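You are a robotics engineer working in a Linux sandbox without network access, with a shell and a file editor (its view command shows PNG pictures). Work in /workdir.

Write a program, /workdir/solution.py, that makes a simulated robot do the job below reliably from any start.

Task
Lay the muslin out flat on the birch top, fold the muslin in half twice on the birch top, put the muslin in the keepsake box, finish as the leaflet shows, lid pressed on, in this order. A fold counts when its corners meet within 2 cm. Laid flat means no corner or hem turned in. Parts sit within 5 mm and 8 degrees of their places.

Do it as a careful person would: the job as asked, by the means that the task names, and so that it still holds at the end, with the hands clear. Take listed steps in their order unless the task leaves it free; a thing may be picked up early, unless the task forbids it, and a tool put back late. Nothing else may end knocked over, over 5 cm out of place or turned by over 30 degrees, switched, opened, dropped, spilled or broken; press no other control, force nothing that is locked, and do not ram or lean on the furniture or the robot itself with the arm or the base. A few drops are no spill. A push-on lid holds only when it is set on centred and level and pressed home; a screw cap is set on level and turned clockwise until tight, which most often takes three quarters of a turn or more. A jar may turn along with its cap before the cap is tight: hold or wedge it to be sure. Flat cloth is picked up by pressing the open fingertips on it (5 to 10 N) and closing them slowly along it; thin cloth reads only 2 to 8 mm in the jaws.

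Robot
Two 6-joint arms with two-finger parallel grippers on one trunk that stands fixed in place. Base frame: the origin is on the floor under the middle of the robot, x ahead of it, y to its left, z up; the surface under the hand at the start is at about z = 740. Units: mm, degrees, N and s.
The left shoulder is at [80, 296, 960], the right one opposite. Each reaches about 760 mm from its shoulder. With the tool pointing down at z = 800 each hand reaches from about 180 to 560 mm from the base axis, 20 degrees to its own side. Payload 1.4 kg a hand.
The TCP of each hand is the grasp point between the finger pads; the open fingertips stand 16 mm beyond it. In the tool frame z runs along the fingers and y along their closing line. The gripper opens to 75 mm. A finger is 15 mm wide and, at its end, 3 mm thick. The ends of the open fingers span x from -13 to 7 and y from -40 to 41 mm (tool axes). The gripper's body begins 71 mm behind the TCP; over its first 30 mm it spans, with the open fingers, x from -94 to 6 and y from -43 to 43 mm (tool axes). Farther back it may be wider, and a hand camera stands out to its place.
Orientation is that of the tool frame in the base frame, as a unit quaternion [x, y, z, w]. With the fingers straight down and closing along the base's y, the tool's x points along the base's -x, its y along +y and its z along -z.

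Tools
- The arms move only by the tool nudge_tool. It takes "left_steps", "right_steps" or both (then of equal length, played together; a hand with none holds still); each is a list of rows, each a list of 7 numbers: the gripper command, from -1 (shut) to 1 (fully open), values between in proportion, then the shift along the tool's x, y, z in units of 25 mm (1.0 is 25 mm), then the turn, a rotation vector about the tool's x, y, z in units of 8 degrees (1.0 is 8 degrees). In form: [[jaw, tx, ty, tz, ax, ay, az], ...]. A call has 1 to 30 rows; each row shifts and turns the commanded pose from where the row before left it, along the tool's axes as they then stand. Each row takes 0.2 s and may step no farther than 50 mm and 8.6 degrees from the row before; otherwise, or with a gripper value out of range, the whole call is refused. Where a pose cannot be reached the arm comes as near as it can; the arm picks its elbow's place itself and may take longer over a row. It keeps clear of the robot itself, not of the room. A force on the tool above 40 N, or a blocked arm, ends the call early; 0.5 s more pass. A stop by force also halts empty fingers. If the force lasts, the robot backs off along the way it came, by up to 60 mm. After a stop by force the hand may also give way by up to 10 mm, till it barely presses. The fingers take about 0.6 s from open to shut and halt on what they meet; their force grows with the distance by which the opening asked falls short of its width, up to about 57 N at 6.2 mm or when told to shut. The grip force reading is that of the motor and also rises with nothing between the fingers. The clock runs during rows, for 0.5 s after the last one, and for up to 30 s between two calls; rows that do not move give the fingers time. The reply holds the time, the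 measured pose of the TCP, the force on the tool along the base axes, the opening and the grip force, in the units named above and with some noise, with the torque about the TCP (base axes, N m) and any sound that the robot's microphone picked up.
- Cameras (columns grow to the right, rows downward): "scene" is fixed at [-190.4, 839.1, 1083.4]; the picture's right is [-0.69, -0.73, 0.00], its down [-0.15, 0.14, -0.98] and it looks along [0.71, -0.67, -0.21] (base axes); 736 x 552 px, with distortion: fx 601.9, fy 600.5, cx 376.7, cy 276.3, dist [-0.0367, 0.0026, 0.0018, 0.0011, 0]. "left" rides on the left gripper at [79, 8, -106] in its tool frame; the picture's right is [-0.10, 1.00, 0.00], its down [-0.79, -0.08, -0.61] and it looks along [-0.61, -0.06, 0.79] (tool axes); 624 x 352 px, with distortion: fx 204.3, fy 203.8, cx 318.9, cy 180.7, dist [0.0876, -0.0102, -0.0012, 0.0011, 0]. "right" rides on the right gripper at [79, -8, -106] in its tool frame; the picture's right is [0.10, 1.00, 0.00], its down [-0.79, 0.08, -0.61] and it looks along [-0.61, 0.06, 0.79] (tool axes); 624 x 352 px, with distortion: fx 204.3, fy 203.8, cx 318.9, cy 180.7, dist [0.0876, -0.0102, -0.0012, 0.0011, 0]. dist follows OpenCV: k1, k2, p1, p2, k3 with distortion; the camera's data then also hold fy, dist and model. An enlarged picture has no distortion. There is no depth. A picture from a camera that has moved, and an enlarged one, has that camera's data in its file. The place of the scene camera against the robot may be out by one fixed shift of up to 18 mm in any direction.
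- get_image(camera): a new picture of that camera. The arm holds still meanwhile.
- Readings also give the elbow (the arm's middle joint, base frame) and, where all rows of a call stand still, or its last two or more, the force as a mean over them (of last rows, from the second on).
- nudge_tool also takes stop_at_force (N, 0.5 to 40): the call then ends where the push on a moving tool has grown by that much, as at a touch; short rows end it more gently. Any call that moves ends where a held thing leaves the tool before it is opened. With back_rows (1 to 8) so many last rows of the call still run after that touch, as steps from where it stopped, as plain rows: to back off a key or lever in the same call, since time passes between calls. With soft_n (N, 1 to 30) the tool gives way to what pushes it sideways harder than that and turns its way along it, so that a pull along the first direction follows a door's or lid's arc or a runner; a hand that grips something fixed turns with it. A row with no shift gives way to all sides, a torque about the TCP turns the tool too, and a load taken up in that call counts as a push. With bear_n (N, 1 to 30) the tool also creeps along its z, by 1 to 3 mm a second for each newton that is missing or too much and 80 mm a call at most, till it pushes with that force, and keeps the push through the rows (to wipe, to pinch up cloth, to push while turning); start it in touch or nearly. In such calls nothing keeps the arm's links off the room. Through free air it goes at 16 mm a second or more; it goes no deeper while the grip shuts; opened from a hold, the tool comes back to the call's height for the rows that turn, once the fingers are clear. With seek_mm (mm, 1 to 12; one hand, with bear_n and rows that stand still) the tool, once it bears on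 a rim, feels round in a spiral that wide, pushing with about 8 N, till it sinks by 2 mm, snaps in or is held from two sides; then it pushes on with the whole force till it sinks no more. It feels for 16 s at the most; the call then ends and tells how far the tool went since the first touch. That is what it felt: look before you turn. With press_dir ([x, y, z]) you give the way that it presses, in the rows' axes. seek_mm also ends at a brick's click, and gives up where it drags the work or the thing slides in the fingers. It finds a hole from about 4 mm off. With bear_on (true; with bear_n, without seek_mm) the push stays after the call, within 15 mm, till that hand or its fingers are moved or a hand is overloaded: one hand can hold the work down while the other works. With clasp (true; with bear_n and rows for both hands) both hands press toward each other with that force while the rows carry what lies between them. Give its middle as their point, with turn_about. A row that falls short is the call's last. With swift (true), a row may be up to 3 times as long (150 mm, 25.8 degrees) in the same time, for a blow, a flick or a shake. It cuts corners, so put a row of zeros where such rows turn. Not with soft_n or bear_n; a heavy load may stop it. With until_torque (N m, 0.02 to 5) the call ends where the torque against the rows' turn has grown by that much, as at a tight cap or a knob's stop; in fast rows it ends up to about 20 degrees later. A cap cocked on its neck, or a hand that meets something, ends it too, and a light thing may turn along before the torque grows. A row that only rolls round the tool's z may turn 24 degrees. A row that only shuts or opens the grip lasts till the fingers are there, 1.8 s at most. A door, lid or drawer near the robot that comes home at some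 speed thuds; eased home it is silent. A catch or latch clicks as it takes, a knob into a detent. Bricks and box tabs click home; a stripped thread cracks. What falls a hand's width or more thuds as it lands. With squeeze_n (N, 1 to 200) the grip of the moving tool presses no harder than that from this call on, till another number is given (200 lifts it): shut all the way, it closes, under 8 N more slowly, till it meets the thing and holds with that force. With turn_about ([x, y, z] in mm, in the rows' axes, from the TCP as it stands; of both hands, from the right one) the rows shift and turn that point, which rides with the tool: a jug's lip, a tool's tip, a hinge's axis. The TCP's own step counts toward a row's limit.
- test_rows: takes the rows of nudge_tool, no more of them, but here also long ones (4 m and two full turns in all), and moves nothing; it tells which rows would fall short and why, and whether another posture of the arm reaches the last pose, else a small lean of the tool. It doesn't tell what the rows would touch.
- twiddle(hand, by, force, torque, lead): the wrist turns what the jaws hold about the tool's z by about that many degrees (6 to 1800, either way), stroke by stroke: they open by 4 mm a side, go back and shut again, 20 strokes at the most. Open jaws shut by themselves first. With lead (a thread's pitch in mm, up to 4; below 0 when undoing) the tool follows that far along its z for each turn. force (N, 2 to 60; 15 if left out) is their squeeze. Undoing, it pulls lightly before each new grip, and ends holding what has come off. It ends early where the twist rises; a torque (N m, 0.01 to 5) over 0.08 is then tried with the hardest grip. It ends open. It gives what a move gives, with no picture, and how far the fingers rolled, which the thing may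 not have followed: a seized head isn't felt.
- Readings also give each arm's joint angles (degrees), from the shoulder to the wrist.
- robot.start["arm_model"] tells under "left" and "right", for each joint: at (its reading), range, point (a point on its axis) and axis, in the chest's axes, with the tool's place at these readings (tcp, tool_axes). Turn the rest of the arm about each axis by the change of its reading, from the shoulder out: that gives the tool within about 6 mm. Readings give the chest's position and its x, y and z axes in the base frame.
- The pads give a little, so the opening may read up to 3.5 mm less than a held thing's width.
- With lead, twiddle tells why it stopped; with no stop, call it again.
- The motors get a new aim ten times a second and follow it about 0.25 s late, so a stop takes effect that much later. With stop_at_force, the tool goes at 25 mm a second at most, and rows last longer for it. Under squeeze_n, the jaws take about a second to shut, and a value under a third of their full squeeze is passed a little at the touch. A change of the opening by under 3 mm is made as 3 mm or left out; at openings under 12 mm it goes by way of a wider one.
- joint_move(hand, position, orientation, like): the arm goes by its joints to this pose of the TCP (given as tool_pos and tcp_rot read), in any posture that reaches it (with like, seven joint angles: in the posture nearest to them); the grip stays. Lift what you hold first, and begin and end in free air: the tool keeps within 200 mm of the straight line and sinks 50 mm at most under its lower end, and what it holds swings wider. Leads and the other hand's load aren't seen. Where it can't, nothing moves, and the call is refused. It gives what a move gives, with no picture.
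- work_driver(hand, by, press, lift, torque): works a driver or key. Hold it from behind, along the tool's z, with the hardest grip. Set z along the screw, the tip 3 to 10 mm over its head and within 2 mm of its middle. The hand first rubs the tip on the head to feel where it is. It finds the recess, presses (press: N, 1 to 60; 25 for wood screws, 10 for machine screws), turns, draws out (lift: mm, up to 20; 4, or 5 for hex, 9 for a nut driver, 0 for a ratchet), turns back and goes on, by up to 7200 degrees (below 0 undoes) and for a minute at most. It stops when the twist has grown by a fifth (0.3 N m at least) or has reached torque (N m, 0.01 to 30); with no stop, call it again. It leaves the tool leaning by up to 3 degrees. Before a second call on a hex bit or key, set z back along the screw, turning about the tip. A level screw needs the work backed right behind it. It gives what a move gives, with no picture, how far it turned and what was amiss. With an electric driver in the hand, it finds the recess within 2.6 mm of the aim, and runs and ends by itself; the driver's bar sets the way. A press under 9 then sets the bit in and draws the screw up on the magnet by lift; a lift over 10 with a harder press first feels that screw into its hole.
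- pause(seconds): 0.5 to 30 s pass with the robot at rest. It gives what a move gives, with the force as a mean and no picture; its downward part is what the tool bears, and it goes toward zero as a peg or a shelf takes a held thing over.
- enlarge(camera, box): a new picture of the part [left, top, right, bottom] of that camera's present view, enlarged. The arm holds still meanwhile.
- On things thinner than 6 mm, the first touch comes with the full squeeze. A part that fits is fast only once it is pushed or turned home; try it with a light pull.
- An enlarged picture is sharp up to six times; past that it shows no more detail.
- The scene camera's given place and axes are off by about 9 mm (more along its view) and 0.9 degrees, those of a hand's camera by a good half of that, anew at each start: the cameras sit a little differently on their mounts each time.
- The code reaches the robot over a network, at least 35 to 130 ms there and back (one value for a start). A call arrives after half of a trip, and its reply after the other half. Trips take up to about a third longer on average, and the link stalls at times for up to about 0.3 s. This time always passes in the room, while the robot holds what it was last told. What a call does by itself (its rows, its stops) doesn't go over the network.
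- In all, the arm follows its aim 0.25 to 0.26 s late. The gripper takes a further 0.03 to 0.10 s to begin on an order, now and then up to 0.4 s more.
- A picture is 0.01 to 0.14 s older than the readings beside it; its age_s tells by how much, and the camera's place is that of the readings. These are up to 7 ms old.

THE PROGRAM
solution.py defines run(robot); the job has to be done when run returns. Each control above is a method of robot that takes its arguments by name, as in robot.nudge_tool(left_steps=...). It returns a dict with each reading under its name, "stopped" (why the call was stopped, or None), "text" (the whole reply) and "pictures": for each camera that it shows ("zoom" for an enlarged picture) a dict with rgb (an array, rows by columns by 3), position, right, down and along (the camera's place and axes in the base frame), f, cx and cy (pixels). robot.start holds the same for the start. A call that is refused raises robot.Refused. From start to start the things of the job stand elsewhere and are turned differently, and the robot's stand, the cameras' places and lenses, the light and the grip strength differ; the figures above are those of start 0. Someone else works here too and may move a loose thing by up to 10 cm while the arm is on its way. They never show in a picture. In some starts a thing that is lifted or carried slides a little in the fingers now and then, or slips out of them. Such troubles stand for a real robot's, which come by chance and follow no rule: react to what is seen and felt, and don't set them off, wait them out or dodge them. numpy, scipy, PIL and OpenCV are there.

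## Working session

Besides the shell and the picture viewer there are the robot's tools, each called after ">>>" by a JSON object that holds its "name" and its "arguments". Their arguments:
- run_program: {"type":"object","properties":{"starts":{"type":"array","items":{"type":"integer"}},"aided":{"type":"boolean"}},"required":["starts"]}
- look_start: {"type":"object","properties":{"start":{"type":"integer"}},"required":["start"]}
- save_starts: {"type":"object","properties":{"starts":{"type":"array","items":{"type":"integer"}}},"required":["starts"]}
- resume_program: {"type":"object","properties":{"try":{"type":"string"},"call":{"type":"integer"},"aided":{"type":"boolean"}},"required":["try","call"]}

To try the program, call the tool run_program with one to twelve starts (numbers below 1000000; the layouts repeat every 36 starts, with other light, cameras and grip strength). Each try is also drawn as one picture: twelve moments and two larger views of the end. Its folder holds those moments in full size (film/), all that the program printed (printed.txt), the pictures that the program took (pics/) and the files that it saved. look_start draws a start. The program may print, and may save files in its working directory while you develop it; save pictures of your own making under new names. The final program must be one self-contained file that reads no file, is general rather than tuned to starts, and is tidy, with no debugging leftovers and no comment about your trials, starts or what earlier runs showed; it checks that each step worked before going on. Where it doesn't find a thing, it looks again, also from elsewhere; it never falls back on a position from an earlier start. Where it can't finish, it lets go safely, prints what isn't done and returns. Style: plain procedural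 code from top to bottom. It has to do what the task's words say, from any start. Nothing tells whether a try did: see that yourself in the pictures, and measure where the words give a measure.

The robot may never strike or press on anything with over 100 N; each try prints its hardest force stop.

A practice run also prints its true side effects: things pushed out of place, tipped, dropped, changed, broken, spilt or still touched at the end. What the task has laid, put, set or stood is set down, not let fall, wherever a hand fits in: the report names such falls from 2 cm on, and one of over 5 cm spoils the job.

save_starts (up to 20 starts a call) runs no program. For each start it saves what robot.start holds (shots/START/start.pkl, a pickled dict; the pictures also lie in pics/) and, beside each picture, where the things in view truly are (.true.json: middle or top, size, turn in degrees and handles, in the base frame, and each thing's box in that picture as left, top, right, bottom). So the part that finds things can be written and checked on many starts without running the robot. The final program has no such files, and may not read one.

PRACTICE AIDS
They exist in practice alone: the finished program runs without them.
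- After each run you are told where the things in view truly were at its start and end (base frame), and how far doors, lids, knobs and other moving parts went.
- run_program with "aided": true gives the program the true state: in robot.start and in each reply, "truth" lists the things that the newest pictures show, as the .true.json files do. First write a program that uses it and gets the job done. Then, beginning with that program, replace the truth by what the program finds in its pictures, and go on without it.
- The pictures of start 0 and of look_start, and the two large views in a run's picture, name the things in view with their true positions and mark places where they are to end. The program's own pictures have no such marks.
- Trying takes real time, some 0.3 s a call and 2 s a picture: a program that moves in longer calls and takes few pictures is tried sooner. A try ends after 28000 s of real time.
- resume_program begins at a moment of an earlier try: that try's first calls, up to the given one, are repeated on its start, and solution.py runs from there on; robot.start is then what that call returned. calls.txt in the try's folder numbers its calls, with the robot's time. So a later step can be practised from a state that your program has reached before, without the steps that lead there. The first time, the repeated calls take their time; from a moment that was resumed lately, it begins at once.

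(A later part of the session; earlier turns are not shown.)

>>> {"name": "run_program", "arguments": {"starts": [0,1,2,3,5,6,8,10,15,21,33,35], "aided": true}}

```text
start 0: the program ran to its end; ended at 1001 s after 891 calls; force stops 0; side effects: none; picture: runs/126_start0/film.png
truly, at the start (base frame, mm): muslin middle [444.0, 51.0, 758.0], its own corners [[354.0, 88.0, 747.0], [394.0, 5.0, 741.0], [508.0, -1.0, 742.0], [453.0, 124.0, 741.0]], 21% lying open; birch top top [536.0, -5.0, 740.0], turned -90.0 degrees; keepsake box inside top [375.0, 315.0, 744.0], turned -90.0 degrees; little tray middle [563.0, -230.0, 756.0], turned -98.0 degrees; tooth tin middle [582.0, -390.0, 757.0], turned 61.0 degrees; toy brick middle [463.0, -378.0, 758.0], turned -91.0 degrees; keepsake lid middle [376.0, -148.0, 769.0], turned -102.0 degrees; room light switch middle [300.0, -483.0, 1150.0], slid to -0.0 (shut 0.0, open 4.0); keepsake box middle [375.0, 315.0, 775.0], turned -90.0 degrees; lid board middle [434.0, -245.0, 743.0], turned -98.0 degrees
truly, at the end (base frame, mm): muslin middle [356.0, 334.0, 754.0], its own corners [[310.0, 390.0, 745.0], [308.0, 389.0, 745.0], [301.0, 390.0, 745.0], [297.0, 380.0, 759.0]], 22% lying open; birch top top [536.0, -5.0, 740.0], turned -90.0 degrees; little tray middle [448.0, 321.0, 786.0], turned -90.0 degrees; tooth tin middle [448.0, 320.0, 792.0], turned 98.0 degrees; toy brick middle [446.0, 402.0, 792.0], turned -91.0 degrees; keepsake lid middle [353.0, 1.0, 767.0], turned -90.0 degrees; room light switch middle [300.0, -483.0, 1150.0], slid to -0.0 (shut 0.0, open 4.0); lid board middle [434.0, -245.0, 743.0], turned -98.0 degrees; keepsake box middle [378.0, 321.0, 775.0], turned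 -90.0 degrees; pink baby t-shirt middle [741.0, 88.0, 770.0], its own corners (two of the hem, then the upper outer ends) [[681.0, 52.0, 742.0], [722.0, 73.0, 741.0], [817.0, 38.0, 744.0], [698.0, 179.0, 741.0]], the middle of its top edge [816.0, 132.0, 749.0], 24% lying open; pink kit box left front ear middle [529.0, -24.0, 411.0], turned to -0.0 degrees (shut 90.0, open 0.0); pink kit box left side middle [529.0, 68.0, 411.0], turned to -0.0 degrees (shut 90.0, open 0.0); pink kit box left back ear middle [530.0, 159.0, 411.0], turned to 0.0 degrees (shut 90.0, open 0.0)
truly, parts that move: room light switch slides from 0 (shut) to 4 (open) mm: -0 at the start, -0 to -0 on the way, -0 at the end; pink kit box left front ear turns from 90 (shut) to 0 (open) degrees: -0 at the start, -0 to -0 on the way, -0 at the end; pink kit box left back ear turns from 90 (shut) to 0 (open) degrees: 0 at the start, 0 to 0 on the way, 0 at the end; pink kit box left lid wing turns from 90 (shut) to 0 (open) degrees: 0 at the start, 0 to 0 on the way, 0 at the end; pink kit box lid flap turns from 90 (shut) to 0 (open) degrees: 0 at the start, 0 to 0 on the way, 0 at the end; pink kit box left side turns from 90 (shut) to 0 (open) degrees: -0 at the start, -0 to -0 on the way, -0 at the end; pink kit box back wall turns from 90 (shut) to 0 (open) degrees: -0 at the start, -0 to -0 on the way, -0 at the end; pink kit box lid turns from 90 (shut) to 0 (open) degrees: -0 at the start, -0 to -0 on the way, -0 at the end

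start 1: the program ran to its end; ended at 1000 s after 828 calls; force stops 0; side effects: none; picture: runs/126_start1/film.png
truly, at the start (base frame, mm): muslin middle [498.0, 35.0, 757.0], its own corners [[409.0, 68.0, 747.0], [444.0, -17.0, 741.0], [557.0, -56.0, 743.0], [523.0, 100.0, 742.0]], 26% lying open; birch top top [536.0, -5.0, 740.0], turned -90.0 degrees; keepsake box inside top [375.0, 315.0, 744.0], turned -90.0 degrees; little tray middle [573.0, -213.0, 756.0], turned -110.0 degrees; tooth tin middle [591.0, -372.0, 758.0], turned -119.0 degrees; toy brick middle [407.0, -381.0, 758.0], turned 104.0 degrees; keepsake lid middle [345.0, -224.0, 769.0], turned -7.0 degrees; keepsake box middle [375.0, 315.0, 775.0], turned -90.0 degrees; lid board middle [435.0, -260.0, 743.0], turned -91.0 degrees
truly, at the end (base frame, mm): muslin middle [359.0, 330.0, 754.0], its own corners [[310.0, 397.0, 747.0], [312.0, 390.0, 751.0], [311.0, 383.0, 764.0], [330.0, 382.0, 750.0]], 21% lying open; birch top top [536.0, -5.0, 740.0], turned -90.0 degrees; keepsake box inside top [378.0, 318.0, 744.0], turned -90.0 degrees; little tray middle [448.0, 319.0, 786.0], turned -90.0 degrees; tooth tin middle [357.0, -1.0, 752.0], turned -74.0 degrees; toy brick middle [407.0, -381.0, 758.0], turned 104.0 degrees; keepsake lid middle [313.0, -236.0, 769.0], turned 0.0 degrees; lid board middle [435.0, -260.0, 743.0], turned -91.0 degrees; keepsake box middle [378.0, 318.0, 775.0], turned -90.0 degrees; pink baby t-shirt middle [741.0, 88.0, 770.0], its own corners (two of the hem, then the upper outer ends) [[681.0, 52.0, 742.0], [722.0, 73.0, 741.0], [817.0, 38.0, 744.0], [698.0, 179.0, 741.0]], the middle of its top edge [816.0, 132.0, 749.0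], 24% lying open
truly, parts that move: pink kit box left back ear turns from 90 (shut) to 0 (open) degrees: 0 at the start, 0 to 0 on the way, 0 at the end; pink kit box left lid wing turns from 90 (shut) to 0 (open) degrees: 0 at the start, 0 to 0 on the way, 0 at the end; pink kit box lid flap turns from 90 (shut) to 0 (open) degrees: 0 at the start, 0 to 0 on the way, 0 at the end; pink kit box left side turns from 90 (shut) to 0 (open) degrees: -0 at the start, -0 to -0 on the way, -0 at the end; pink kit box back wall turns from 90 (shut) to 0 (open) degrees: -0 at the start, -0 to -0 on the way, -0 at the end; pink kit box left front ear turns from 90 (shut) to 0 (open) degrees: -0 at the start, -0 to -0 on the way, -0 at the end; pink kit box front wall turns from 90 (shut) to 0 (open) degrees: -0 at the start, -0 to -0 on the way, -0 at the end; pink kit box lid turns from 90 (shut) to 0 (open) degrees: -0 at the start, -0 to -0 on the way, -0 at the end

start 2: the program ran to its end; ended at 901 s after 804 calls; force stops 0; side effects: none; picture: runs/126_start2/film.png
truly, at the start (base frame, mm): muslin middle [455.0, 46.0, 760.0], its own corners [[371.0, 82.0, 749.0], [409.0, -1.0, 741.0], [529.0, 8.0, 742.0], [467.0, 124.0, 741.0]], 22% lying open; birch top top [536.0, -5.0, 740.0], turned -90.0 degrees; keepsake box inside top [375.0, 315.0, 744.0], turned -90.0 degrees; little tray middle [561.0, -171.0, 756.0], turned -114.0 degrees; tooth tin middle [568.0, -422.0, 756.0], turned 80.0 degrees; toy brick middle [460.0, -394.0, 758.0], turned -90.0 degrees; keepsake lid middle [348.0, -226.0, 769.0], turned 95.0 degrees; keepsake box middle [375.0, 315.0, 775.0], turned -90.0 degrees; lid board middle [440.0, -275.0, 743.0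], turned -90.0 degrees
truly, at the end (base frame, mm): muslin middle [381.0, 353.0, 750.0], its own corners [[330.0, 420.0, 745.0], [338.0, 423.0, 745.0], [333.0, 422.0, 745.0], [327.0, 413.0, 748.0]], 24% lying open; birch top top [536.0, -5.0, 740.0], turned -90.0 degrees; keepsake lid middle [388.0, 329.0, 818.0], turned 91.0 degrees; keepsake box middle [388.0, 329.0, 775.0], turned -89.0 degrees; lid board middle [440.0, -275.0, 743.0], turned -90.0 degrees
Done: the muslin is folded, the box is packed and its lid is pressed on.

start 3: the program ran to its end; ended at 1002 s after 761 calls; force stops 0; side effects: muslin is still touched; picture: runs/126_start3/film.png
truly, at the start (base frame, mm): muslin middle [482.0, 32.0, 761.0], its own corners [[398.0, 53.0, 746.0], [441.0, -11.0, 741.0], [567.0, 3.0, 741.0], [490.0, 116.0, 741.0]], 23% lying open; birch top top [536.0, -5.0, 740.0], turned -90.0 degrees; keepsake box inside top [375.0, 315.0, 744.0], turned -90.0 degrees; little tray middle [563.0, -213.0, 756.0], turned -88.0 degrees; tooth tin middle [542.0, -375.0, 758.0], turned -169.0 degrees; toy brick middle [612.0, -378.0, 755.0], turned 0.0 degrees; keepsake lid middle [381.0, -191.0, 769.0], turned -14.0 degrees; room light switch middle [300.0, -483.0, 1150.0], slid to -0.0 (shut 0.0, open 4.0); keepsake box middle [375.0, 315.0, 775.0], turned -90.0 degrees; lid board middle [438.0, -248.0, 743.0], turned -88.0 degrees
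truly, at the end (base frame, mm): muslin middle [480.0, 92.0, 916.0], its own corners [[483.0, 223.0, 1021.0], [488.0, -37.0, 1010.0], [462.0, -43.0, 798.0], [464.0, 207.0, 801.0]], 10% lying open; birch top top [536.0, -5.0, 740.0], turned -90.0 degrees; little tray middle [563.0, -213.0, 756.0], turned -88.0 degrees; tooth tin middle [542.0, -375.0, 758.0], turned -169.0 degrees; toy brick middle [612.0, -378.0, 755.0], turned 0.0 degrees; keepsake lid middle [310.0, -242.0, 769.0], turned 0.0 degrees; lid board middle [438.0, -248.0, 743.0], turned -88.0 degrees; pink baby t-shirt middle [741.0, 88.0, 770.0], its own corners (two of the hem, then the upper outer ends) [[681.0, 52.0, 742.0], [722.0, 73.0, 741.0], [817.0, 38.0, 744.0], [698.0, 179.0, 741.0]], the middle of its top edge [816.0, 132.0, 749.0], 24% lying open; leaflet middle [736.0, -283.0, 873.0], turned -92.0 degrees; leaflet middle [749.0, 470.0, 873.0], turned -90.0 degrees; keepsake box middle [537.0, 555.0, 775.0], turned -89.0 degrees
truly, parts that move: room light switch slides from 0 (shut) to 4 (open) mm: -0 at the start, -0 to -0 on the way, -0 at the end; pink kit box left lid wing turns from 90 (shut) to 0 (open) degrees: 0 at the start, 0 to 0 on the way, 0 at the end; pink kit box lid flap turns from 90 (shut) to 0 (open) degrees: 0 at the start, 0 to 0 on the way, 0 at the end; pink kit box lid turns from 90 (shut) to 0 (open) degrees: -0 at the start, -0 to -0 on the way, -0 at the end

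start 5: the program ran to its end; ended at 956 s after 836 calls; force stops 0; side effects: none; picture: runs/126_start5/film.png
truly, at the start (base frame, mm): muslin middle [499.0, -53.0, 762.0], its own corners [[408.0, -51.0, 745.0], [457.0, -103.0, 741.0], [556.0, -121.0, 747.0], [508.0, 37.0, 741.0]], 21% lying open; birch top top [536.0, -105.0, 740.0], turned -90.0 degrees; keepsake box inside top [375.0, 215.0, 744.0], turned -90.0 degrees; little tray middle [582.0, -334.0, 756.0], turned -92.0 degrees; tooth tin middle [530.0, -485.0, 758.0], turned 79.0 degrees; toy brick middle [609.0, -488.0, 758.0], turned 168.0 degrees; keepsake lid middle [389.0, -266.0, 769.0], turned 14.0 degrees; keepsake box middle [375.0, 215.0, 775.0], turned -90.0 degrees; lid board middle [455.0, -361.0, 743.0], turned -92.0 degrees
truly, at the end (base frame, mm): muslin middle [374.0, 250.0, 753.0], its own corners [[303.0, 285.0, 765.0], [337.0, 298.0, 745.0], [306.0, 298.0, 754.0], [303.0, 288.0, 763.0]], 23% lying open; birch top top [536.0, -105.0, 740.0], turned -90.0 degrees; keepsake lid middle [389.0, 227.0, 818.0], turned 0.0 degrees; keepsake box middle [389.0, 227.0, 775.0], turned -90.0 degrees; lid board middle [455.0, -361.0, 743.0], turned -92.0 degrees
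Done: the muslin is folded, the box is packed and its lid is pressed on.

start 6: the program ran to its end; ended at 1001 s after 751 calls; force stops 0; side effects: none; picture: runs/126_start6/film.png
truly, at the start (base frame, mm): muslin middle [468.0, 30.0, 758.0], its own corners [[371.0, 55.0, 746.0], [412.0, -16.0, 740.0], [520.0, -63.0, 741.0], [474.0, 125.0, 741.0]], 27% lying open; birch top top [536.0, -5.0, 740.0], turned -90.0 degrees; keepsake box inside top [375.0, 315.0, 744.0], turned -90.0 degrees; little tray middle [572.0, -196.0, 756.0], turned -84.0 degrees; tooth tin middle [584.0, -338.0, 758.0], turned -84.0 degrees; toy brick middle [520.0, -377.0, 757.0], turned -95.0 degrees; keepsake lid middle [400.0, -223.0, 769.0], turned -84.0 degrees; keepsake box middle [375.0, 315.0, 775.0], turned -90.0 degrees; lid board middle [451.0, -242.0, 743.0], turned -84.0 degrees
truly, at the end (base frame, mm): muslin middle [357.0, 78.0, 747.0], its own corners [[516.0, 121.0, 749.0], [319.0, -28.0, 753.0], [272.0, -45.0, 754.0], [275.0, 225.0, 741.0]], 58% lying open; birch top top [536.0, -5.0, 740.0], turned -90.0 degrees; keepsake box inside top [541.0, 557.0, 744.0], turned -90.0 degrees; little tray middle [572.0, -196.0, 756.0], turned -84.0 degrees; tooth tin middle [584.0, -338.0, 758.0], turned -84.0 degrees; toy brick middle [520.0, -377.0, 756.0], turned -95.0 degrees; keepsake lid middle [309.0, -242.0, 769.0], turned -90.0 degrees; lid board middle [451.0, -242.0, 743.0], turned -84.0 degrees; keepsake box middle [541.0, 557.0, 775.0], turned -90.0 degrees

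start 8: the program ran to its end; ended at 1003 s after 845 calls; force stops 0; side effects: keep brick is still touched; picture: runs/126_start8/film.png
truly, at the start (base frame, mm): muslin middle [442.0, 42.0, 759.0], its own corners [[354.0, 62.0, 745.0], [389.0, 0.0, 741.0], [499.0, -11.0, 741.0], [450.0, 140.0, 741.0]], 22% lying open; birch top top [536.0, -5.0, 740.0], turned -90.0 degrees; keepsake box inside top [375.0, 315.0, 744.0], turned -90.0 degrees; little tray middle [590.0, -187.0, 756.0], turned 88.0 degrees; tooth tin middle [554.0, -401.0, 758.0], turned -119.0 degrees; toy brick middle [599.0, -337.0, 758.0], turned -117.0 degrees; keepsake lid middle [413.0, -205.0, 769.0], turned 0.0 degrees; keepsake box middle [375.0, 315.0, 775.0], turned -90.0 degrees; lid board middle [461.0, -268.0, 743.0], turned -91.0 degrees
truly, at the end (base frame, mm): muslin middle [358.0, 338.0, 755.0], its own corners [[308.0, 397.0, 752.0], [301.0, 387.0, 745.0], [320.0, 401.0, 747.0], [306.0, 388.0, 753.0]], 20% lying open; birch top top [536.0, -5.0, 740.0], turned -90.0 degrees; keepsake box inside top [378.0, 319.0, 744.0], turned -90.0 degrees; little tray middle [448.0, 319.0, 786.0], turned 90.0 degrees; tooth tin middle [449.0, 319.0, 792.0], turned -70.0 degrees; toy brick middle [348.0, -4.0, 792.0], turned -60.0 degrees; keepsake lid middle [313.0, -242.0, 769.0], turned 0.0 degrees; keepsake box middle [378.0, 319.0, 775.0], turned -90.0 degrees; lid board middle [461.0, -268.0, 743.0], turned -91.0 degrees; pink baby t-shirt middle [741.0, 88.0, 770.0], its own corners (two of the hem, then the upper outer ends) [[681.0, 52.0, 742.0], [722.0, 73.0, 741.0], [817.0, 38.0, 744.0], [698.0, 179.0, 741.0]], the middle of its top edge [816.0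, 132.0, 749.0], 24% lying open

start 10: the program ran to its end; ended at 1003 s after 765 calls; force stops 0; side effects: none; picture: runs/126_start10/film.png
truly, at the start (base frame, mm): muslin middle [463.0, 54.0, 761.0], its own corners [[390.0, 97.0, 749.0], [410.0, 12.0, 741.0], [514.0, 1.0, 786.0], [470.0, 131.0, 741.0]], 20% lying open; birch top top [536.0, -5.0, 740.0], turned -90.0 degrees; keepsake box inside top [375.0, 315.0, 744.0], turned -90.0 degrees; little tray middle [591.0, -220.0, 756.0], turned -86.0 degrees; tooth tin middle [588.0, -398.0, 756.0], turned -64.0 degrees; toy brick middle [497.0, -404.0, 756.0], turned 149.0 degrees; keepsake lid middle [418.0, -239.0, 769.0], turned -86.0 degrees; keepsake box middle [375.0, 315.0, 775.0], turned -90.0 degrees; lid board middle [468.0, -260.0, 743.0], turned -86.0 degrees; room light switch middle [300.0, -483.0, 1150.0], slid to -0.0 (shut 0.0, open 4.0)
truly, at the end (base frame, mm): muslin middle [343.0, 342.0, 745.0], its own corners [[424.0, 306.0, 741.0], [425.0, 307.0, 741.0], [421.0, 291.0, 745.0], [415.0, 304.0, 764.0]], 26% lying open; birch top top [536.0, -5.0, 740.0], turned -90.0 degrees; keepsake box inside top [538.0, 558.0, 744.0], turned -90.0 degrees; little tray middle [591.0, -220.0, 756.0], turned -86.0 degrees; tooth tin middle [588.0, -398.0, 756.0], turned -64.0 degrees; toy brick middle [497.0, -404.0, 756.0], turned 149.0 degrees; keepsake lid middle [312.0, -242.0, 769.0], turned -90.0 degrees; room light switch middle [300.0, -483.0, 1150.0], slid to -0.0 (shut 0.0, open 4.0); lid board middle [468.0, -260.0, 743.0], turned -86.0 degrees; keepsake box middle [538.0, 558.0, 775.0], turned -90.0 degrees
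truly, parts that move: room light switch slides from 0 (shut) to 4 (open) mm: -0 at the start, -0 to -0 on the way, -0 at the end; pink kit box left front ear turns from 90 (shut) to 0 (open) degrees: -0 at the start, -0 to -0 on the way, -0 at the end; pink kit box left back ear turns from 90 (shut) to 0 (open) degrees: 0 at the start, 0 to 0 on the way, 0 at the end; pink kit box left lid wing turns from 90 (shut) to 0 (open) degrees: 0 at the start, 0 to 0 on the way, 0 at the end; pink kit box lid flap turns from 90 (shut) to 0 (open) degrees: 0 at the start, 0 to 0 on the way, 0 at the end; pink kit box left side turns from 90 (shut) to 0 (open) degrees: -0 at the start, -0 to -0 on the way, -0 at the end; pink kit box lid turns from 90 (shut) to 0 (open) degrees: -0 at the start, -0 to -0 on the way, -0 at the end

start 15: the program ran to its end; ended at 1002 s after 849 calls; force stops 0; side effects: none; picture: runs/126_start15/film.png
truly, at the start (base frame, mm): muslin middle [418.0, 49.0, 760.0], its own corners [[330.0, 61.0, 746.0], [362.0, 12.0, 741.0], [499.0, -8.0, 741.0], [436.0, 132.0, 741.0]], 24% lying open; birch top top [486.0, -5.0, 740.0], turned -90.0 degrees; keepsake box inside top [325.0, 315.0, 744.0], turned -90.0 degrees; little tray middle [532.0, -231.0, 756.0], turned 86.0 degrees; tooth tin middle [491.0, -408.0, 758.0], turned -28.0 degrees; toy brick middle [400.0, -401.0, 758.0], turned -76.0 degrees; keepsake lid middle [344.0, -251.0, 769.0], turned -87.0 degrees; room light switch middle [250.0, -483.0, 1150.0], slid to -0.0 (shut 0.0, open 4.0); keepsake box middle [325.0, 315.0, 775.0], turned -90.0 degrees; lid board middle [393.0, -274.0, 743.0], turned -87.0 degrees; pink baby t-shirt middle [691.0,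 88.0, 770.0], its own corners (two of the hem, then the upper outer ends) [[631.0, 52.0, 742.0], [672.0, 73.0, 741.0], [767.0, 38.0, 744.0], [648.0, 179.0, 741.0]], the middle of its top edge [766.0, 132.0, 749.0], 24% lying open; leaflet middle [696.0, -280.0, 873.0], turned -91.0 degrees
truly, at the end (base frame, mm): muslin middle [313.0, 341.0, 753.0], its own corners [[258.0, 394.0, 751.0], [262.0, 402.0, 751.0], [266.0, 415.0, 749.0], [251.0, 382.0, 760.0]], 23% lying open; birch top top [486.0, -5.0, 740.0], turned -90.0 degrees; little tray middle [398.0, 324.0, 786.0], turned 89.0 degrees; tooth tin middle [397.0, 323.0, 792.0], turned -20.0 degrees; toy brick middle [324.0, 2.0, 752.0], turned -60.0 degrees; keepsake lid middle [267.0, -243.0, 768.0], turned -90.0 degrees; room light switch middle [250.0, -483.0, 1150.0], slid to -0.0 (shut 0.0, open 4.0); lid board middle [393.0, -274.0, 743.0], turned -87.0 degrees; keepsake box middle [327.0, 324.0, 775.0], turned -91.0 degrees; pink baby t-shirt middle [691.0, 88.0, 770.0], its own corners (two of the hem, then the upper outer ends) [[631.0, 52.0, 742.0], [672.0, 73.0, 741.0], [767.0, 38.0, 744.0], [648.0, 179.0, 741.0]], the middle of its top edge [766.0, 132.0, 749.0], 24% lying open; leaflet middle [696.0, -280.0, 873.0], turned -91.0 degrees
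truly, parts that move: room light switch slides from 0 (shut) to 4 (open) mm: -0 at the start, -0 to -0 on the way, -0 at the end; pink kit box lid flap turns from 90 (shut) to 0 (open) degrees: 0 at the start, 0 to 0 on the way, 0 at the end; pink kit box lid turns from 90 (shut) to 0 (open) degrees: -0 at the start, -0 to -0 on the way, -0 at the end

start 21: the program ran to its end; ended at 1001 s after 827 calls; force stops 0; side effects: none; picture: runs/126_start21/film.png
truly, at the start (base frame, mm): muslin middle [438.0, 39.0, 758.0], its own corners [[351.0, 66.0, 744.0], [399.0, 20.0, 741.0], [499.0, -2.0, 743.0], [472.0, 142.0, 741.0]], 24% lying open; birch top top [536.0, -5.0, 740.0], turned -90.0 degrees; keepsake box inside top [375.0, 315.0, 744.0], turned -90.0 degrees; little tray middle [582.0, -219.0, 756.0], turned -85.0 degrees; tooth tin middle [404.0, -397.0, 758.0], turned -92.0 degrees; toy brick middle [530.0, -366.0, 758.0], turned 89.0 degrees; keepsake lid middle [401.0, -205.0, 769.0], turned -87.0 degrees; room light switch middle [300.0, -483.0, 1150.0], slid to -0.0 (shut 0.0, open 4.0); keepsake box middle [375.0, 315.0, 775.0], turned -90.0 degrees; lid board middle [459.0, -261.0, 743.0], turned -85.0 degrees
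truly, at the end (base frame, mm): muslin middle [360.0, 350.0, 752.0], its own corners [[297.0, 396.0, 762.0], [327.0, 404.0, 745.0], [306.0, 411.0, 745.0], [304.0, 400.0, 748.0]], 24% lying open; birch top top [536.0, -5.0, 740.0], turned -90.0 degrees; keepsake box inside top [377.0, 319.0, 744.0], turned -91.0 degrees; little tray middle [447.0, 319.0, 786.0], turned -91.0 degrees; tooth tin middle [353.0, 2.0, 752.0], turned -62.0 degrees; toy brick middle [530.0, -366.0, 758.0], turned 89.0 degrees; keepsake lid middle [308.0, -242.0, 769.0], turned -90.0 degrees; room light switch middle [300.0, -483.0, 1150.0], slid to -0.0 (shut 0.0, open 4.0); lid board middle [459.0, -261.0, 743.0], turned -85.0 degrees; keepsake box middle [377.0, 319.0, 775.0], turned -91.0 degrees; pink baby t-shirt middle [741.0, 88.0, 770.0], its own corners (two of the hem, then the upper outer ends) [[681.0, 52.0, 742.0], [722.0, 73.0, 741.0], [817.0, 38.0, 744.0], [698.0, 179.0, 741.0]], the middle of its top edge [816.0, 132.0, 749.0], 24% lying open
truly, parts that move: room light switch slides from 0 (shut) to 4 (open) mm: -0 at the start, -0 to -0 on the way, -0 at the end

start 33: the program ran to its end; ended at 1001 s after 751 calls; force stops 2, the hardest at 40 N; side effects: none; picture: runs/126_start33/film.png
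truly, at the start (base frame, mm): muslin middle [388.0, 41.0, 758.0], its own corners [[286.0, 65.0, 744.0], [332.0, -32.0, 741.0], [446.0, -41.0, 742.0], [432.0, 124.0, 741.0]], 27% lying open; birch top top [436.0, -5.0, 740.0], turned -90.0 degrees; keepsake box inside top [275.0, 315.0, 744.0], turned -90.0 degrees; little tray middle [465.0, -157.0, 756.0], turned -91.0 degrees; tooth tin middle [466.0, -319.0, 758.0], turned -78.0 degrees; toy brick middle [326.0, -409.0, 756.0], turned -111.0 degrees; keepsake lid middle [266.0, -228.0, 769.0], turned -173.0 degrees; keepsake box middle [275.0, 315.0, 775.0], turned -90.0 degrees; lid board middle [338.0, -264.0, 743.0], turned -90.0 degrees; pink baby t-shirt middle [641.0, 88.0, 770.0], its own corners (two of the hem, then the upper outer ends) [[581.0, 52.0, 742.0], [622.0, 73.0, 741.0], [717.0, 38.0, 744.0], [598.0, 179.0, 741.0]], the middle of its top edge [716.0, 132.0, 749.0], 24% lying open; leaflet middle [641.0, -280.0, 873.0], turned -90.0 degrees; leaflet middle [649.0, 470.0, 873.0], turned -90.0 degrees
truly, at the end (base frame, mm): muslin middle [396.0, 124.0, 743.0], its own corners [[281.0, -18.0, 741.0], [529.0, 16.0, 749.0], [500.0, 274.0, 752.0], [300.0, 236.0, 750.0]], 86% lying open; birch top top [436.0, -5.0, 740.0], turned -90.0 degrees; little tray middle [465.0, -157.0, 756.0], turned -91.0 degrees; tooth tin middle [466.0, -319.0, 758.0], turned -78.0 degrees; toy brick middle [326.0, -409.0, 756.0], turned -111.0 degrees; keepsake lid middle [266.0, -243.0, 769.0], turned -180.0 degrees; lid board middle [338.0, -264.0, 743.0], turned -90.0 degrees; pink baby t-shirt middle [641.0, 88.0, 769.0], its own corners (two of the hem, then the upper outer ends) [[580.0, 51.0, 742.0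], [622.0, 73.0, 741.0], [717.0, 38.0, 744.0], [599.0, 179.0, 741.0]], the middle of its top edge [716.0, 132.0, 749.0], 25% lying open; keepsake box middle [437.0, 557.0, 775.0], turned -90.0 degrees; pink kit box left front ear middle [429.0, -24.0, 411.0], turned to -0.0 degrees (shut 90.0, open 0.0); pink kit box left side middle [429.0, 68.0, 411.0], turned to -0.0 degrees (shut 90.0, open 0.0); pink kit box left back ear middle [430.0, 159.0, 411.0], turned to 0.0 degrees (shut 90.0, open 0.0); pink kit box left lid wing middle [440.0, 247.0, 411.0], turned to 0.0 degrees (shut 90.0, open 0.0); pink kit box front wall middle [535.0, -22.0, 411.0], turned to -0.0 degrees (shut 90.0, open 0.0); pink kit box lid middle [535.0, 245.0, 411.0], turned to -0.0 degrees (shut 90.0, open 0.0); pink kit box middle [535.0, 68.0, 411.0], turned 0.0 degrees
truly, parts that move: room light switch slides from 0 (shut) to 4 (open) mm: -0 at the start, -0 to -0 on the way, -0 at the end; pink kit box left back ear turns from 90 (shut) to 0 (open) degrees: 0 at the start, 0 to 0 on the way, 0 at the end; pink kit box left lid wing turns from 90 (shut) to 0 (open) degrees: 0 at the start, 0 to 0 on the way, 0 at the end; pink kit box lid flap turns from 90 (shut) to 0 (open) degrees: 0 at the start, 0 to 0 on the way, 0 at the end; pink kit box left front ear turns from 90 (shut) to 0 (open) degrees: -0 at the start, -0 to -0 on the way, -0 at the end; pink kit box left side turns from 90 (shut) to 0 (open) degrees: -0 at the start, -0 to -0 on the way, -0 at the end; pink kit box front wall turns from 90 (shut) to 0 (open) degrees: -0 at the start, -0 to -0 on the way, -0 at the end; pink kit box back wall turns from 90 (shut) to 0 (open) degrees: -0 at the start, -0 to -0 on the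 way, -0 at the end

start 35: the program ran to its end; ended at 927 s after 820 calls; force stops 0; side effects: none; picture: runs/126_start35/film.png
truly, at the start (base frame, mm): muslin middle [454.0, 30.0, 763.0], its own corners [[376.0, 71.0, 746.0], [406.0, -23.0, 741.0], [516.0, -47.0, 756.0], [452.0, 115.0, 752.0]], 20% lying open; birch top top [536.0, -5.0, 740.0], turned -90.0 degrees; keepsake box inside top [375.0, 315.0, 744.0], turned -90.0 degrees; little tray middle [566.0, -232.0, 756.0], turned -89.0 degrees; tooth tin middle [583.0, -402.0, 758.0], turned -150.0 degrees; toy brick middle [373.0, -413.0, 756.0], turned 175.0 degrees; keepsake lid middle [392.0, -242.0, 769.0], turned -89.0 degrees; room light switch middle [300.0, -483.0, 1150.0], slid to -0.0 (shut 0.0, open 4.0); keepsake box middle [375.0, 315.0, 775.0], turned -90.0 degrees; lid board middle [441.0, -266.0, 743.0], turned -89.0 degrees
truly, at the end (base frame, mm): muslin middle [371.0, 355.0, 750.0], its own corners [[308.0, 408.0, 750.0], [334.0, 404.0, 745.0], [315.0, 416.0, 745.0], [316.0, 416.0, 746.0]], 25% lying open; birch top top [536.0, -5.0, 740.0], turned -90.0 degrees; keepsake lid middle [384.0, 328.0, 818.0], turned -90.0 degrees; keepsake box middle [384.0, 328.0, 775.0], turned -90.0 degrees; room light switch middle [300.0, -483.0, 1150.0], slid to -0.0 (shut 0.0, open 4.0); lid board middle [441.0, -266.0, 743.0], turned -89.0 degrees
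truly, parts that move: room light switch slides from 0 (shut) to 4 (open) mm: -0 at the start, -0 to -0 on the way, -0 at the end; pink kit box lid flap turns from 90 (shut) to 0 (open) degrees: 0 at the start, 0 to 0 on the way, 0 at the end
Done: the muslin is folded, the box is packed and its lid is pressed on.
```

```bash
cd /workdir && for s in 0 1 2 3 5 6 8 10 15 21 33 35; do echo "== $s"; grep -E "variant|MEET|!!|laid at|took \[|   took|stowed|LATE|flatten|swing_packet" runs/126_start$s/out.txt | cut -c1-170; done
```

```text
== 0
[0 t0] variant (13, 56) 80
[251 t319] MEET once [ 12. 267. 267. 269. 269.   4.]
[284 t370] MEET watch [ 11. 267. 263. 269. 265.   7.]
[302 t383]    took 1.9 [-0.9  3.3  5.3] (65, np.float64(19.86735238512371), 10, -50)
[318 t402] MEET watch [ 6. 15. 18. 12. 17. 15.]
[318 t402] MEET twice [ 6. 15. 18. 12. 17. 15.]
[370 t475] MEET watch [ 6. 14. 17. 10. 15. 16.]
[370 t475] MEET swung [ 6. 14. 17. 10. 15. 16.]
[396 t515] MEET watch [ 4. 14. 24. 13. 25. 21.]
[412 t534] MEET watch [ 5. 14. 27. 14. 28. 24.]
[430 t547]    took 2.8 [-1.6 -0.3 10.1] (55, np.float64(26.565071105957024), 10, -50)
[430 t547] MEET took [ 6. 16. 14. 11.  8.  7.]
[431 t550] MEET hung [ 6. 15. 13. 11.  7.  8.]
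[434 t556] MEET laid [ 6. 15. 13. 11.  7.  7.]
[436 t556]    laid at [-35.   27.7  47. ]
[443 t565]   stowed -> True
[443 t565] MEET stowed [ 1.  9. 22.  8. 22. 18.]
[443 t565] MARK stowed
[443 t565] ERR stowed [[6, 2, -4], [5, 2, -4], [-3, 3, -3], [-7, -6, 12]]
[891 t1001] LATE
== 1
[0 t0] variant (34, 50) 80
[234 t310]   !! nudge_tool ["left hand out of reach, approached as far as the arm can: row 1 (row 1: the arm would meet the robot's body; short by 5.0 mm and 0.0 degrees)
[371 t484] MEET once [271. 275.   5.  16. 269. 274.]
[403 t535] MEET watch [272. 276.   6.  17. 270. 274.]
[420 t555] MEET watch [272. 273.   5.  21. 271. 272.]
[439 t570]    took 2.1 [-1.8 -1.8  8.4] (65, np.float64(18.45819968876603), 10, -50)
[455 t588] MEET watch [ 6. 22.  5. 16.  4. 19.]
[455 t588] MEET twice [ 6. 22.  5. 16.  4. 19.]
[504 t658] MEET watch [ 5. 17.  4. 12.  3. 14.]
[504 t658] MEET swung [ 5. 17.  4. 12.  3. 14.]
[529 t698] MEET watch [ 6. 22. 17. 17. 18. 31.]
[545 t718] MEET watch [ 5. 22. 21. 16. 22. 34.]
[563 t731]    took 3.0 [ 0.8 -2.  10.6] (55, np.float64(21.789718627929673), 10, -50)
[563 t731] MEET took [ 1.  6. 25.  5. 24. 20.]
[564 t734] MEET hung [ 3.  7. 26.  4. 23. 19.]
[567 t740] MEET laid [ 2.  7. 25.  5. 23. 19.]
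[569 t740]    laid at [-33.7  31.5  53.4]
[576 t749]   stowed -> True
[576 t749] MEET stowed [ 8. 22. 24. 15. 20. 23.]
[576 t749] MARK stowed
[576 t749] ERR stowed [[-5, 9, -6], [-4, 2, -2], [-4, -5, 11], [14, -6, -3]]
[827 t1000] LATE
== 2
[0 t0] variant (34, 50) 80
[175 t217]   !! nudge_tool ['stopped in row 7 (left hand): the held thing left the tool; the commanded pose is now the measured one'] ['g', 'pinch', 'close_on_cloth', 'se
[224 t290] MEET once [274. 271.   3.   5. 273. 270.]
[257 t340] MEET watch [276. 274.   2.   4. 275. 273.]
[276 t354]    took 2.0 [-0.  -0.2  7.6] (65, np.float64(18.596384407254092), 10, -50)
[290 t369] MEET watch [4. 6. 7. 3. 8. 7.]
[290 t369] MEET twice [4. 6. 7. 3. 8. 7.]
[339 t437] MEET watch [4. 5. 6. 1. 6. 6.]
[339 t437] MEET swung [4. 5. 6. 1. 6. 6.]
[364 t476] MEET watch [ 7. 10.  7.  5. 10. 14.]
[382 t489]    took 2.9 [-1.2 -2.3 10.1] (55, np.float64(24.669677734374986), 10, -50)
[382 t489] MEET took [5. 8. 4. 3. 6. 8.]
[383 t491] MEET hung [5. 7. 5. 2. 7. 8.]
[386 t498] MEET laid [4. 7. 5. 3. 6. 7.]
[388 t498]    laid at [-32.1  29.   42.1]
[395 t506]   stowed -> True
[395 t506] MEET stowed [ 9.  3.  8.  6. 15. 10.]
[395 t506] MARK stowed
[395 t506] ERR stowed [[-2, 0, -1], [6, 3, -1], [0, 2, -1], [-5, -6, 3]]
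[791 t887]   !! nudge_tool ['heard: snap'] ['lower', 'move', '<genexpr>', 'send', 'send'] ('left', array([  4.8,  30.2, 103.5,  44.9,  -0.5,   5.1]), array([ -4.6,  28.3,
== 3
[0 t0] variant (66, 36) 64
[761 t1002] LATE
== 5
[0 t0] variant (66, 36) 80
[250 t330] MEET once [268. 272.   7.   9. 265. 269.]
[283 t381] MEET watch [273. 277.   7.   9. 270. 274.]
[301 t394]    took 2.1 [-1.4 -1.7  8.8] (105, np.float64(8.950160972324127), 15, -50)
[316 t411] MEET watch [6. 4. 2. 5. 6. 2.]
[316 t411] MEET twice [6. 4. 2. 5. 6. 2.]
[365 t478] MEET watch [7. 3. 1. 5. 6. 2.]
[365 t478] MEET swung [7. 3. 1. 5. 6. 2.]
[392 t519] MEET watch [22.  8.  2. 15. 20.  6.]
[410 t531]    took 3.0 [-1.7 -1.6 10.3] (75, np.float64(7.876705169677734), 0, -50)
[410 t531] MEET took [33.  4.  2. 30. 32.  2.]
[411 t534] MEET hung [32.  5.  3. 29. 31.  2.]
[414 t540] MEET laid [32.  5.  4. 29. 31.  2.]
[416 t540]    laid at [-32.8  29.6  46.4]
[423 t550]   stowed -> True
[423 t550] MEET stowed [41. 17.  4. 33. 39. 14.]
[423 t550] MARK stowed
[423 t550] ERR stowed [[-9, -8, 8], [24, 7, -12], [-7, 6, -2], [-9, -5, 6]]
[822 t942]   !! nudge_tool ['heard: snap'] ['lower', 'move', '<genexpr>', 'send', 'send'] ('left', array([-11.4,  31.5, 102.1,  45.4,  -2.5, -12.7]), array([ 11.6,  29.8,
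== 6
[0 t0] variant (34, 50) 80
[120 t142]   !! nudge_tool ['stopped in row 8 (left hand): the held thing left the tool; the commanded pose is now the measured one'] ['g', 'pinch', 'close_on_cloth', 'se
[155 t196]   !! nudge_tool ['stopped in row 3 (left hand): the held thing left the tool; the commanded pose is now the measured one'] ['pinch', 'move_both', '<genexpr>', 
[199 t247]   !! nudge_tool ["left hand out of reach, approached as far as the arm can: row 12 (row 12: the arm would meet the robot's body; short by 6.0 mm and 5.0 degree
[233 t284]   !! nudge_tool ['stopped in row 6 (left hand): the held thing left the tool; the commanded pose is now the measured one'] ['g', 'pinch', 'close_on_cloth', 'se
[585 t790] MEET once [267. 378. 265. 233. 348. 263.]
[599 t803]   !! nudge_tool ["left hand out of reach, approached as far as the arm can: row 10 (row 10: the arm would meet the robot's body; short by 3.0 mm and 4.0 degree
[603 t807]   !! nudge_tool ["left hand out of reach, approached as far as the arm can: row 1 (row 1: the arm would meet the robot's body; short by 3.0 mm and 5.0 degrees)
[605 t809]   !! nudge_tool ["left hand out of reach, approached as far as the arm can: row 1 (row 1: the arm would meet the robot's body; short by 4.0 mm and 1.0 degrees)
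[698 t931] MEET once [269. 289.  18.  30. 253. 273.]
[749 t1001] LATE
== 8
[0 t0] variant (66, 36) 64
[193 t234] MEET once [270. 375. 271. 238. 365. 269.]
[379 t493] MEET once [275. 276.   5.   6. 271. 272.]
[412 t544] MEET watch [277. 279.   5.   7. 272. 274.]
[429 t563] MEET watch [277. 280.   6.   6. 271. 273.]
[446 t585] MEET watch [275. 278.   5.   7. 270. 273.]
[464 t598]    took 2.1 [ 0.6 -0.3  8.9] (65, np.float64(25.565163485382328), 10, -50)
[480 t615] MEET watch [12.  9. 10.  8. 11. 13.]
[480 t615] MEET twice [12.  9. 10.  8. 11. 13.]
[528 t680] MEET watch [10.  7. 16.  9. 13. 17.]
[528 t680] MEET swung [10.  7. 16.  9. 13. 17.]
[554 t719] MEET watch [11. 10. 17.  8. 17. 21.]
[571 t739] MEET watch [12. 11. 17.  9. 16. 22.]
[589 t751]    took 2.9 [-1.6 -2.8 11. ] (55, np.float64(25.346275329589844), 10, -50)
[589 t751] MEET took [11. 10. 12. 10.  5. 14.]
[590 t754] MEET hung [11.  9. 12. 10.  5. 14.]
[593 t760] MEET laid [11. 10. 12. 11.  4. 14.]
[595 t760]    laid at [-33.8  32.2  49.4]
[602 t769]   stowed -> True
[602 t769] MEET stowed [14. 14.  9. 24.  9. 21.]
[602 t769] MARK stowed
[602 t769] ERR stowed [[-1, 3, 2], [-7, -7, -4], [12, 9, -2], [-3, -6, 4]]
[845 t1003] LATE
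== 10
[0 t0] variant (13, 56) 64
[263 t343] MEET once [  8. 274. 272. 267. 265.   3.]
[296 t394] MEET watch [  9. 277. 274. 269. 266.   4.]
[312 t414] MEET watch [  9. 274. 267. 267. 261.   9.]
[330 t432]    took 1.9 [-1.2  2.6  4.6] (65, np.float64(18.983357701210636), 10, -50)
[347 t451] MEET watch [  8.  21. 136.  28. 129. 157.]
[347 t451] MEET twice [  8.  21. 136.  28. 129. 157.]
[420 t548]   !! nudge_tool ['stopped in row 3 (left hand): the held thing left the tool; the commanded pose is now the measured one'] ['g', 'pinch', 'close_on_cloth', 'se
[677 t899] MEET once [  1. 274. 273. 273. 272.  17.]
[712 t952] MEET watch [  1. 275. 274. 274. 274.  16.]
[730 t974] MEET watch [  2. 274. 267. 272. 265.   8.]
[750 t988]    took 2.3 [ 0.8 -1.4  8.8] (65, np.float64(20.0679759810118), 10, -50)
[765 t1003] LATE
== 15
[0 t0] variant (66, 36) 80
[136 t163]   !! nudge_tool ['right hand out of reach, approached as far as the arm can: row 4 (row 4: the arm would meet the other arm; short by 3.0 mm and 1.0 degrees)']
[377 t488] MEET once [272. 273.  10.   5. 269. 270.]
[410 t539] MEET watch [274. 276.  10.   5. 270. 273.]
[427 t559] MEET watch [273. 275.   4.   5. 269. 271.]
[446 t573]    took 2.0 [-0.5  1.   7.6] (65, np.float64(17.70835583101855), 10, -50)
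[461 t589] MEET watch [ 5.  4. 14.  4. 14. 15.]
[461 t589] MEET twice [ 5.  4. 14.  4. 14. 15.]
[512 t658] MEET watch [ 5.  5. 12.  4. 13. 15.]
[512 t658] MEET swung [ 5.  5. 12.  4. 13. 15.]
[540 t698] MEET watch [ 3.  5. 16.  4. 18. 19.]
[560 t720] MEET watch [ 4.  6. 17.  4. 19. 21.]
[579 t733]    took 2.9 [-1.5 -2.6 10.8] (55, np.float64(25.881355285644517), 10, -50)
[579 t733] MEET took [ 4.  6.  8.  4.  7. 10.]
[580 t736] MEET hung [ 3.  6.  7.  3.  7. 10.]
[583 t742] MEET laid [2. 5. 7. 2. 7. 9.]
[585 t742]    laid at [-32.8  31.   44.9]
[592 t750]   stowed -> True
[592 t750] MEET stowed [ 4. 19. 15. 15. 19. 32.]
[592 t750] MARK stowed
[592 t750] ERR stowed [[1, -3, -2], [2, 1, -2], [3, 16, -2], [-5, -14, 6]]
[849 t1002] LATE
== 21
[0 t0] variant (34, 50) 80
[339 t440] MEET once [275. 271.  14.  12. 268. 264.]
[372 t492] MEET watch [276. 272.  13.  13. 270. 265.]
[389 t514] MEET watch [275. 271.  13.  12. 273. 269.]
[407 t536] MEET watch [273. 269.  13.  12. 270. 265.]
[425 t550]    took 2.0 [-0.7 -1.4 10.7] (65, np.float64(16.928534100443787), 10, -50)
[440 t569] MEET watch [23. 16. 13.  9. 11.  6.]
[440 t569] MEET twice [23. 16. 13.  9. 11.  6.]
[491 t643] MEET watch [19. 14. 11.  7.  9.  4.]
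[491 t643] MEET swung [19. 14. 11.  7.  9.  4.]
[516 t683] MEET watch [34. 17. 14. 22. 22.  4.]
[534 t697]    took 3.0 [-0.7 -2.3 10.6] (55, np.float64(24.289405822753892), 10, -50)
[534 t697] MEET took [23.  8.  5. 20. 21.  3.]
[535 t700] MEET hung [23.  9.  6. 20. 21.  3.]
[538 t706] MEET laid [22.  8.  5. 20. 20.  3.]
[540 t706]    laid at [-34.8  31.4  49.7]
[547 t716]   stowed -> True
[547 t716] MEET stowed [36. 25. 16. 22. 25. 12.]
[547 t716] MARK stowed
[547 t716] ERR stowed [[-12, -7, 12], [19, 1, -5], [-2, 8, -5], [-5, -3, -2]]
[827 t1000] LATE
== 33
[0 t0] variant (13, 56) 64
[171 t218]   !! nudge_tool ['stopped in row 5 (left hand): the held thing left the tool; the commanded pose is now the measured one'] ['g', 'pinch', 'close_on_cloth', 'se
[239 t321]   !! nudge_tool ['stopped in row 7 (left hand): the held thing left the tool; the commanded pose is now the measured one'] ['g', 'pinch', 'close_on_cloth', 'se
[286 t393]   !! nudge_tool ['stopped in row 5 (left hand): the held thing left the tool; the commanded pose is now the measured one'] ['g', 'pinch', 'close_on_cloth', 'se
[341 t461]   !! nudge_tool ['stopped in row 3 (left hand): the force on the tool passed its limit at 40 N (the readings are from after the stop); the commanded pose is no
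[379 t501]   !! nudge_tool ['the left forearm leant on something, up to 11 N'] ['uncurl', 'move', '<genexpr>', 'send', 'send'] ('left', array([ 3.5, 76. , 39.1, 79.5, 40.
[380 t504]   !! nudge_tool ['the left forearm leant on something, up to 21 N'] ['home_in', 'move_both', '<genexpr>', 'send', 'send'] ('left', array([ 5.2, 80.2, 35.2, 79.
[381 t505]   !! nudge_tool ['the left forearm leant on something, up to 21 N'] ['uncurl', 'let_go', 'grip', 'send', 'send'] ('left', array([ 5.2, 80.2, 35.2, 79.4, 40.3, 
[382 t506]   !! nudge_tool ['the left forearm leant on something, up to 21 N'] ['uncurl', 'let_go', '<genexpr>', 'send', 'send'] ('left', array([ 5.5, 62.3, 44.4, 82.7, 4
[395 t519]   !! nudge_tool ['stopped in row 5 (left hand): the held thing left the tool; the commanded pose is now the measured one'] ['g', 'pinch', 'close_on_cloth', 'se
[528 t710]   !! nudge_tool ['stopped in row 3 (left hand): the force on the tool passed its limit at 40 N (the readings are from after the stop); the commanded pose is no
[673 t895]   !! nudge_tool ['stopped in row 3 (left hand): the held thing left the tool; the commanded pose is now the measured one'] ['g', 'pinch', 'close_on_cloth', 'se
[751 t1001] LATE
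== 35
[0 t0] variant (13, 56) 80
[228 t292] MEET once [271. 277.   4.   8. 269. 275.]
[261 t341] MEET watch [270. 274.   9.   6. 273. 276.]
[279 t354]    took 2.1 [ 0.4 -1.1  8.9] (65, np.float64(20.79679011816796), 10, -50)
[294 t372] MEET watch [6. 5. 8. 5. 8. 4.]
[294 t372] MEET twice [6. 5. 8. 5. 8. 4.]
[342 t441] MEET watch [8. 8. 9. 5. 7. 2.]
[342 t441] MEET swung [8. 8. 9. 5. 7. 2.]
[367 t480] MEET watch [25. 11. 10. 16. 18.  2.]
[385 t493]    took 3.0 [-0.9 -2.2 10.8] (55, np.float64(23.67269897460936), 10, -50)
[385 t493] MEET took [26.  7.  7. 23. 27.  4.]
[386 t496] MEET hung [27.  8.  7. 23. 26.  3.]
[389 t502] MEET laid [26.  8.  7. 23. 26.  3.]
[391 t502]    laid at [-33.3  30.9  42.2]
[398 t511]   stowed -> True
[398 t511] MEET stowed [29. 12. 12. 22. 22.  1.]
[398 t511] MARK stowed
[398 t511] ERR stowed [[-10, -4, 4], [18, -4, -2], [-4, 4, -2], [-4, 4, -1]]
[806 t912]   !! nudge_tool ['heard: snap'] ['lower', 'move', '<genexpr>', 'send', 'send'] ('left', array([  3.9,  28.9, 106.3,  43.6,  -1.5,   3.1]), array([ -4.3,  27.7,
```

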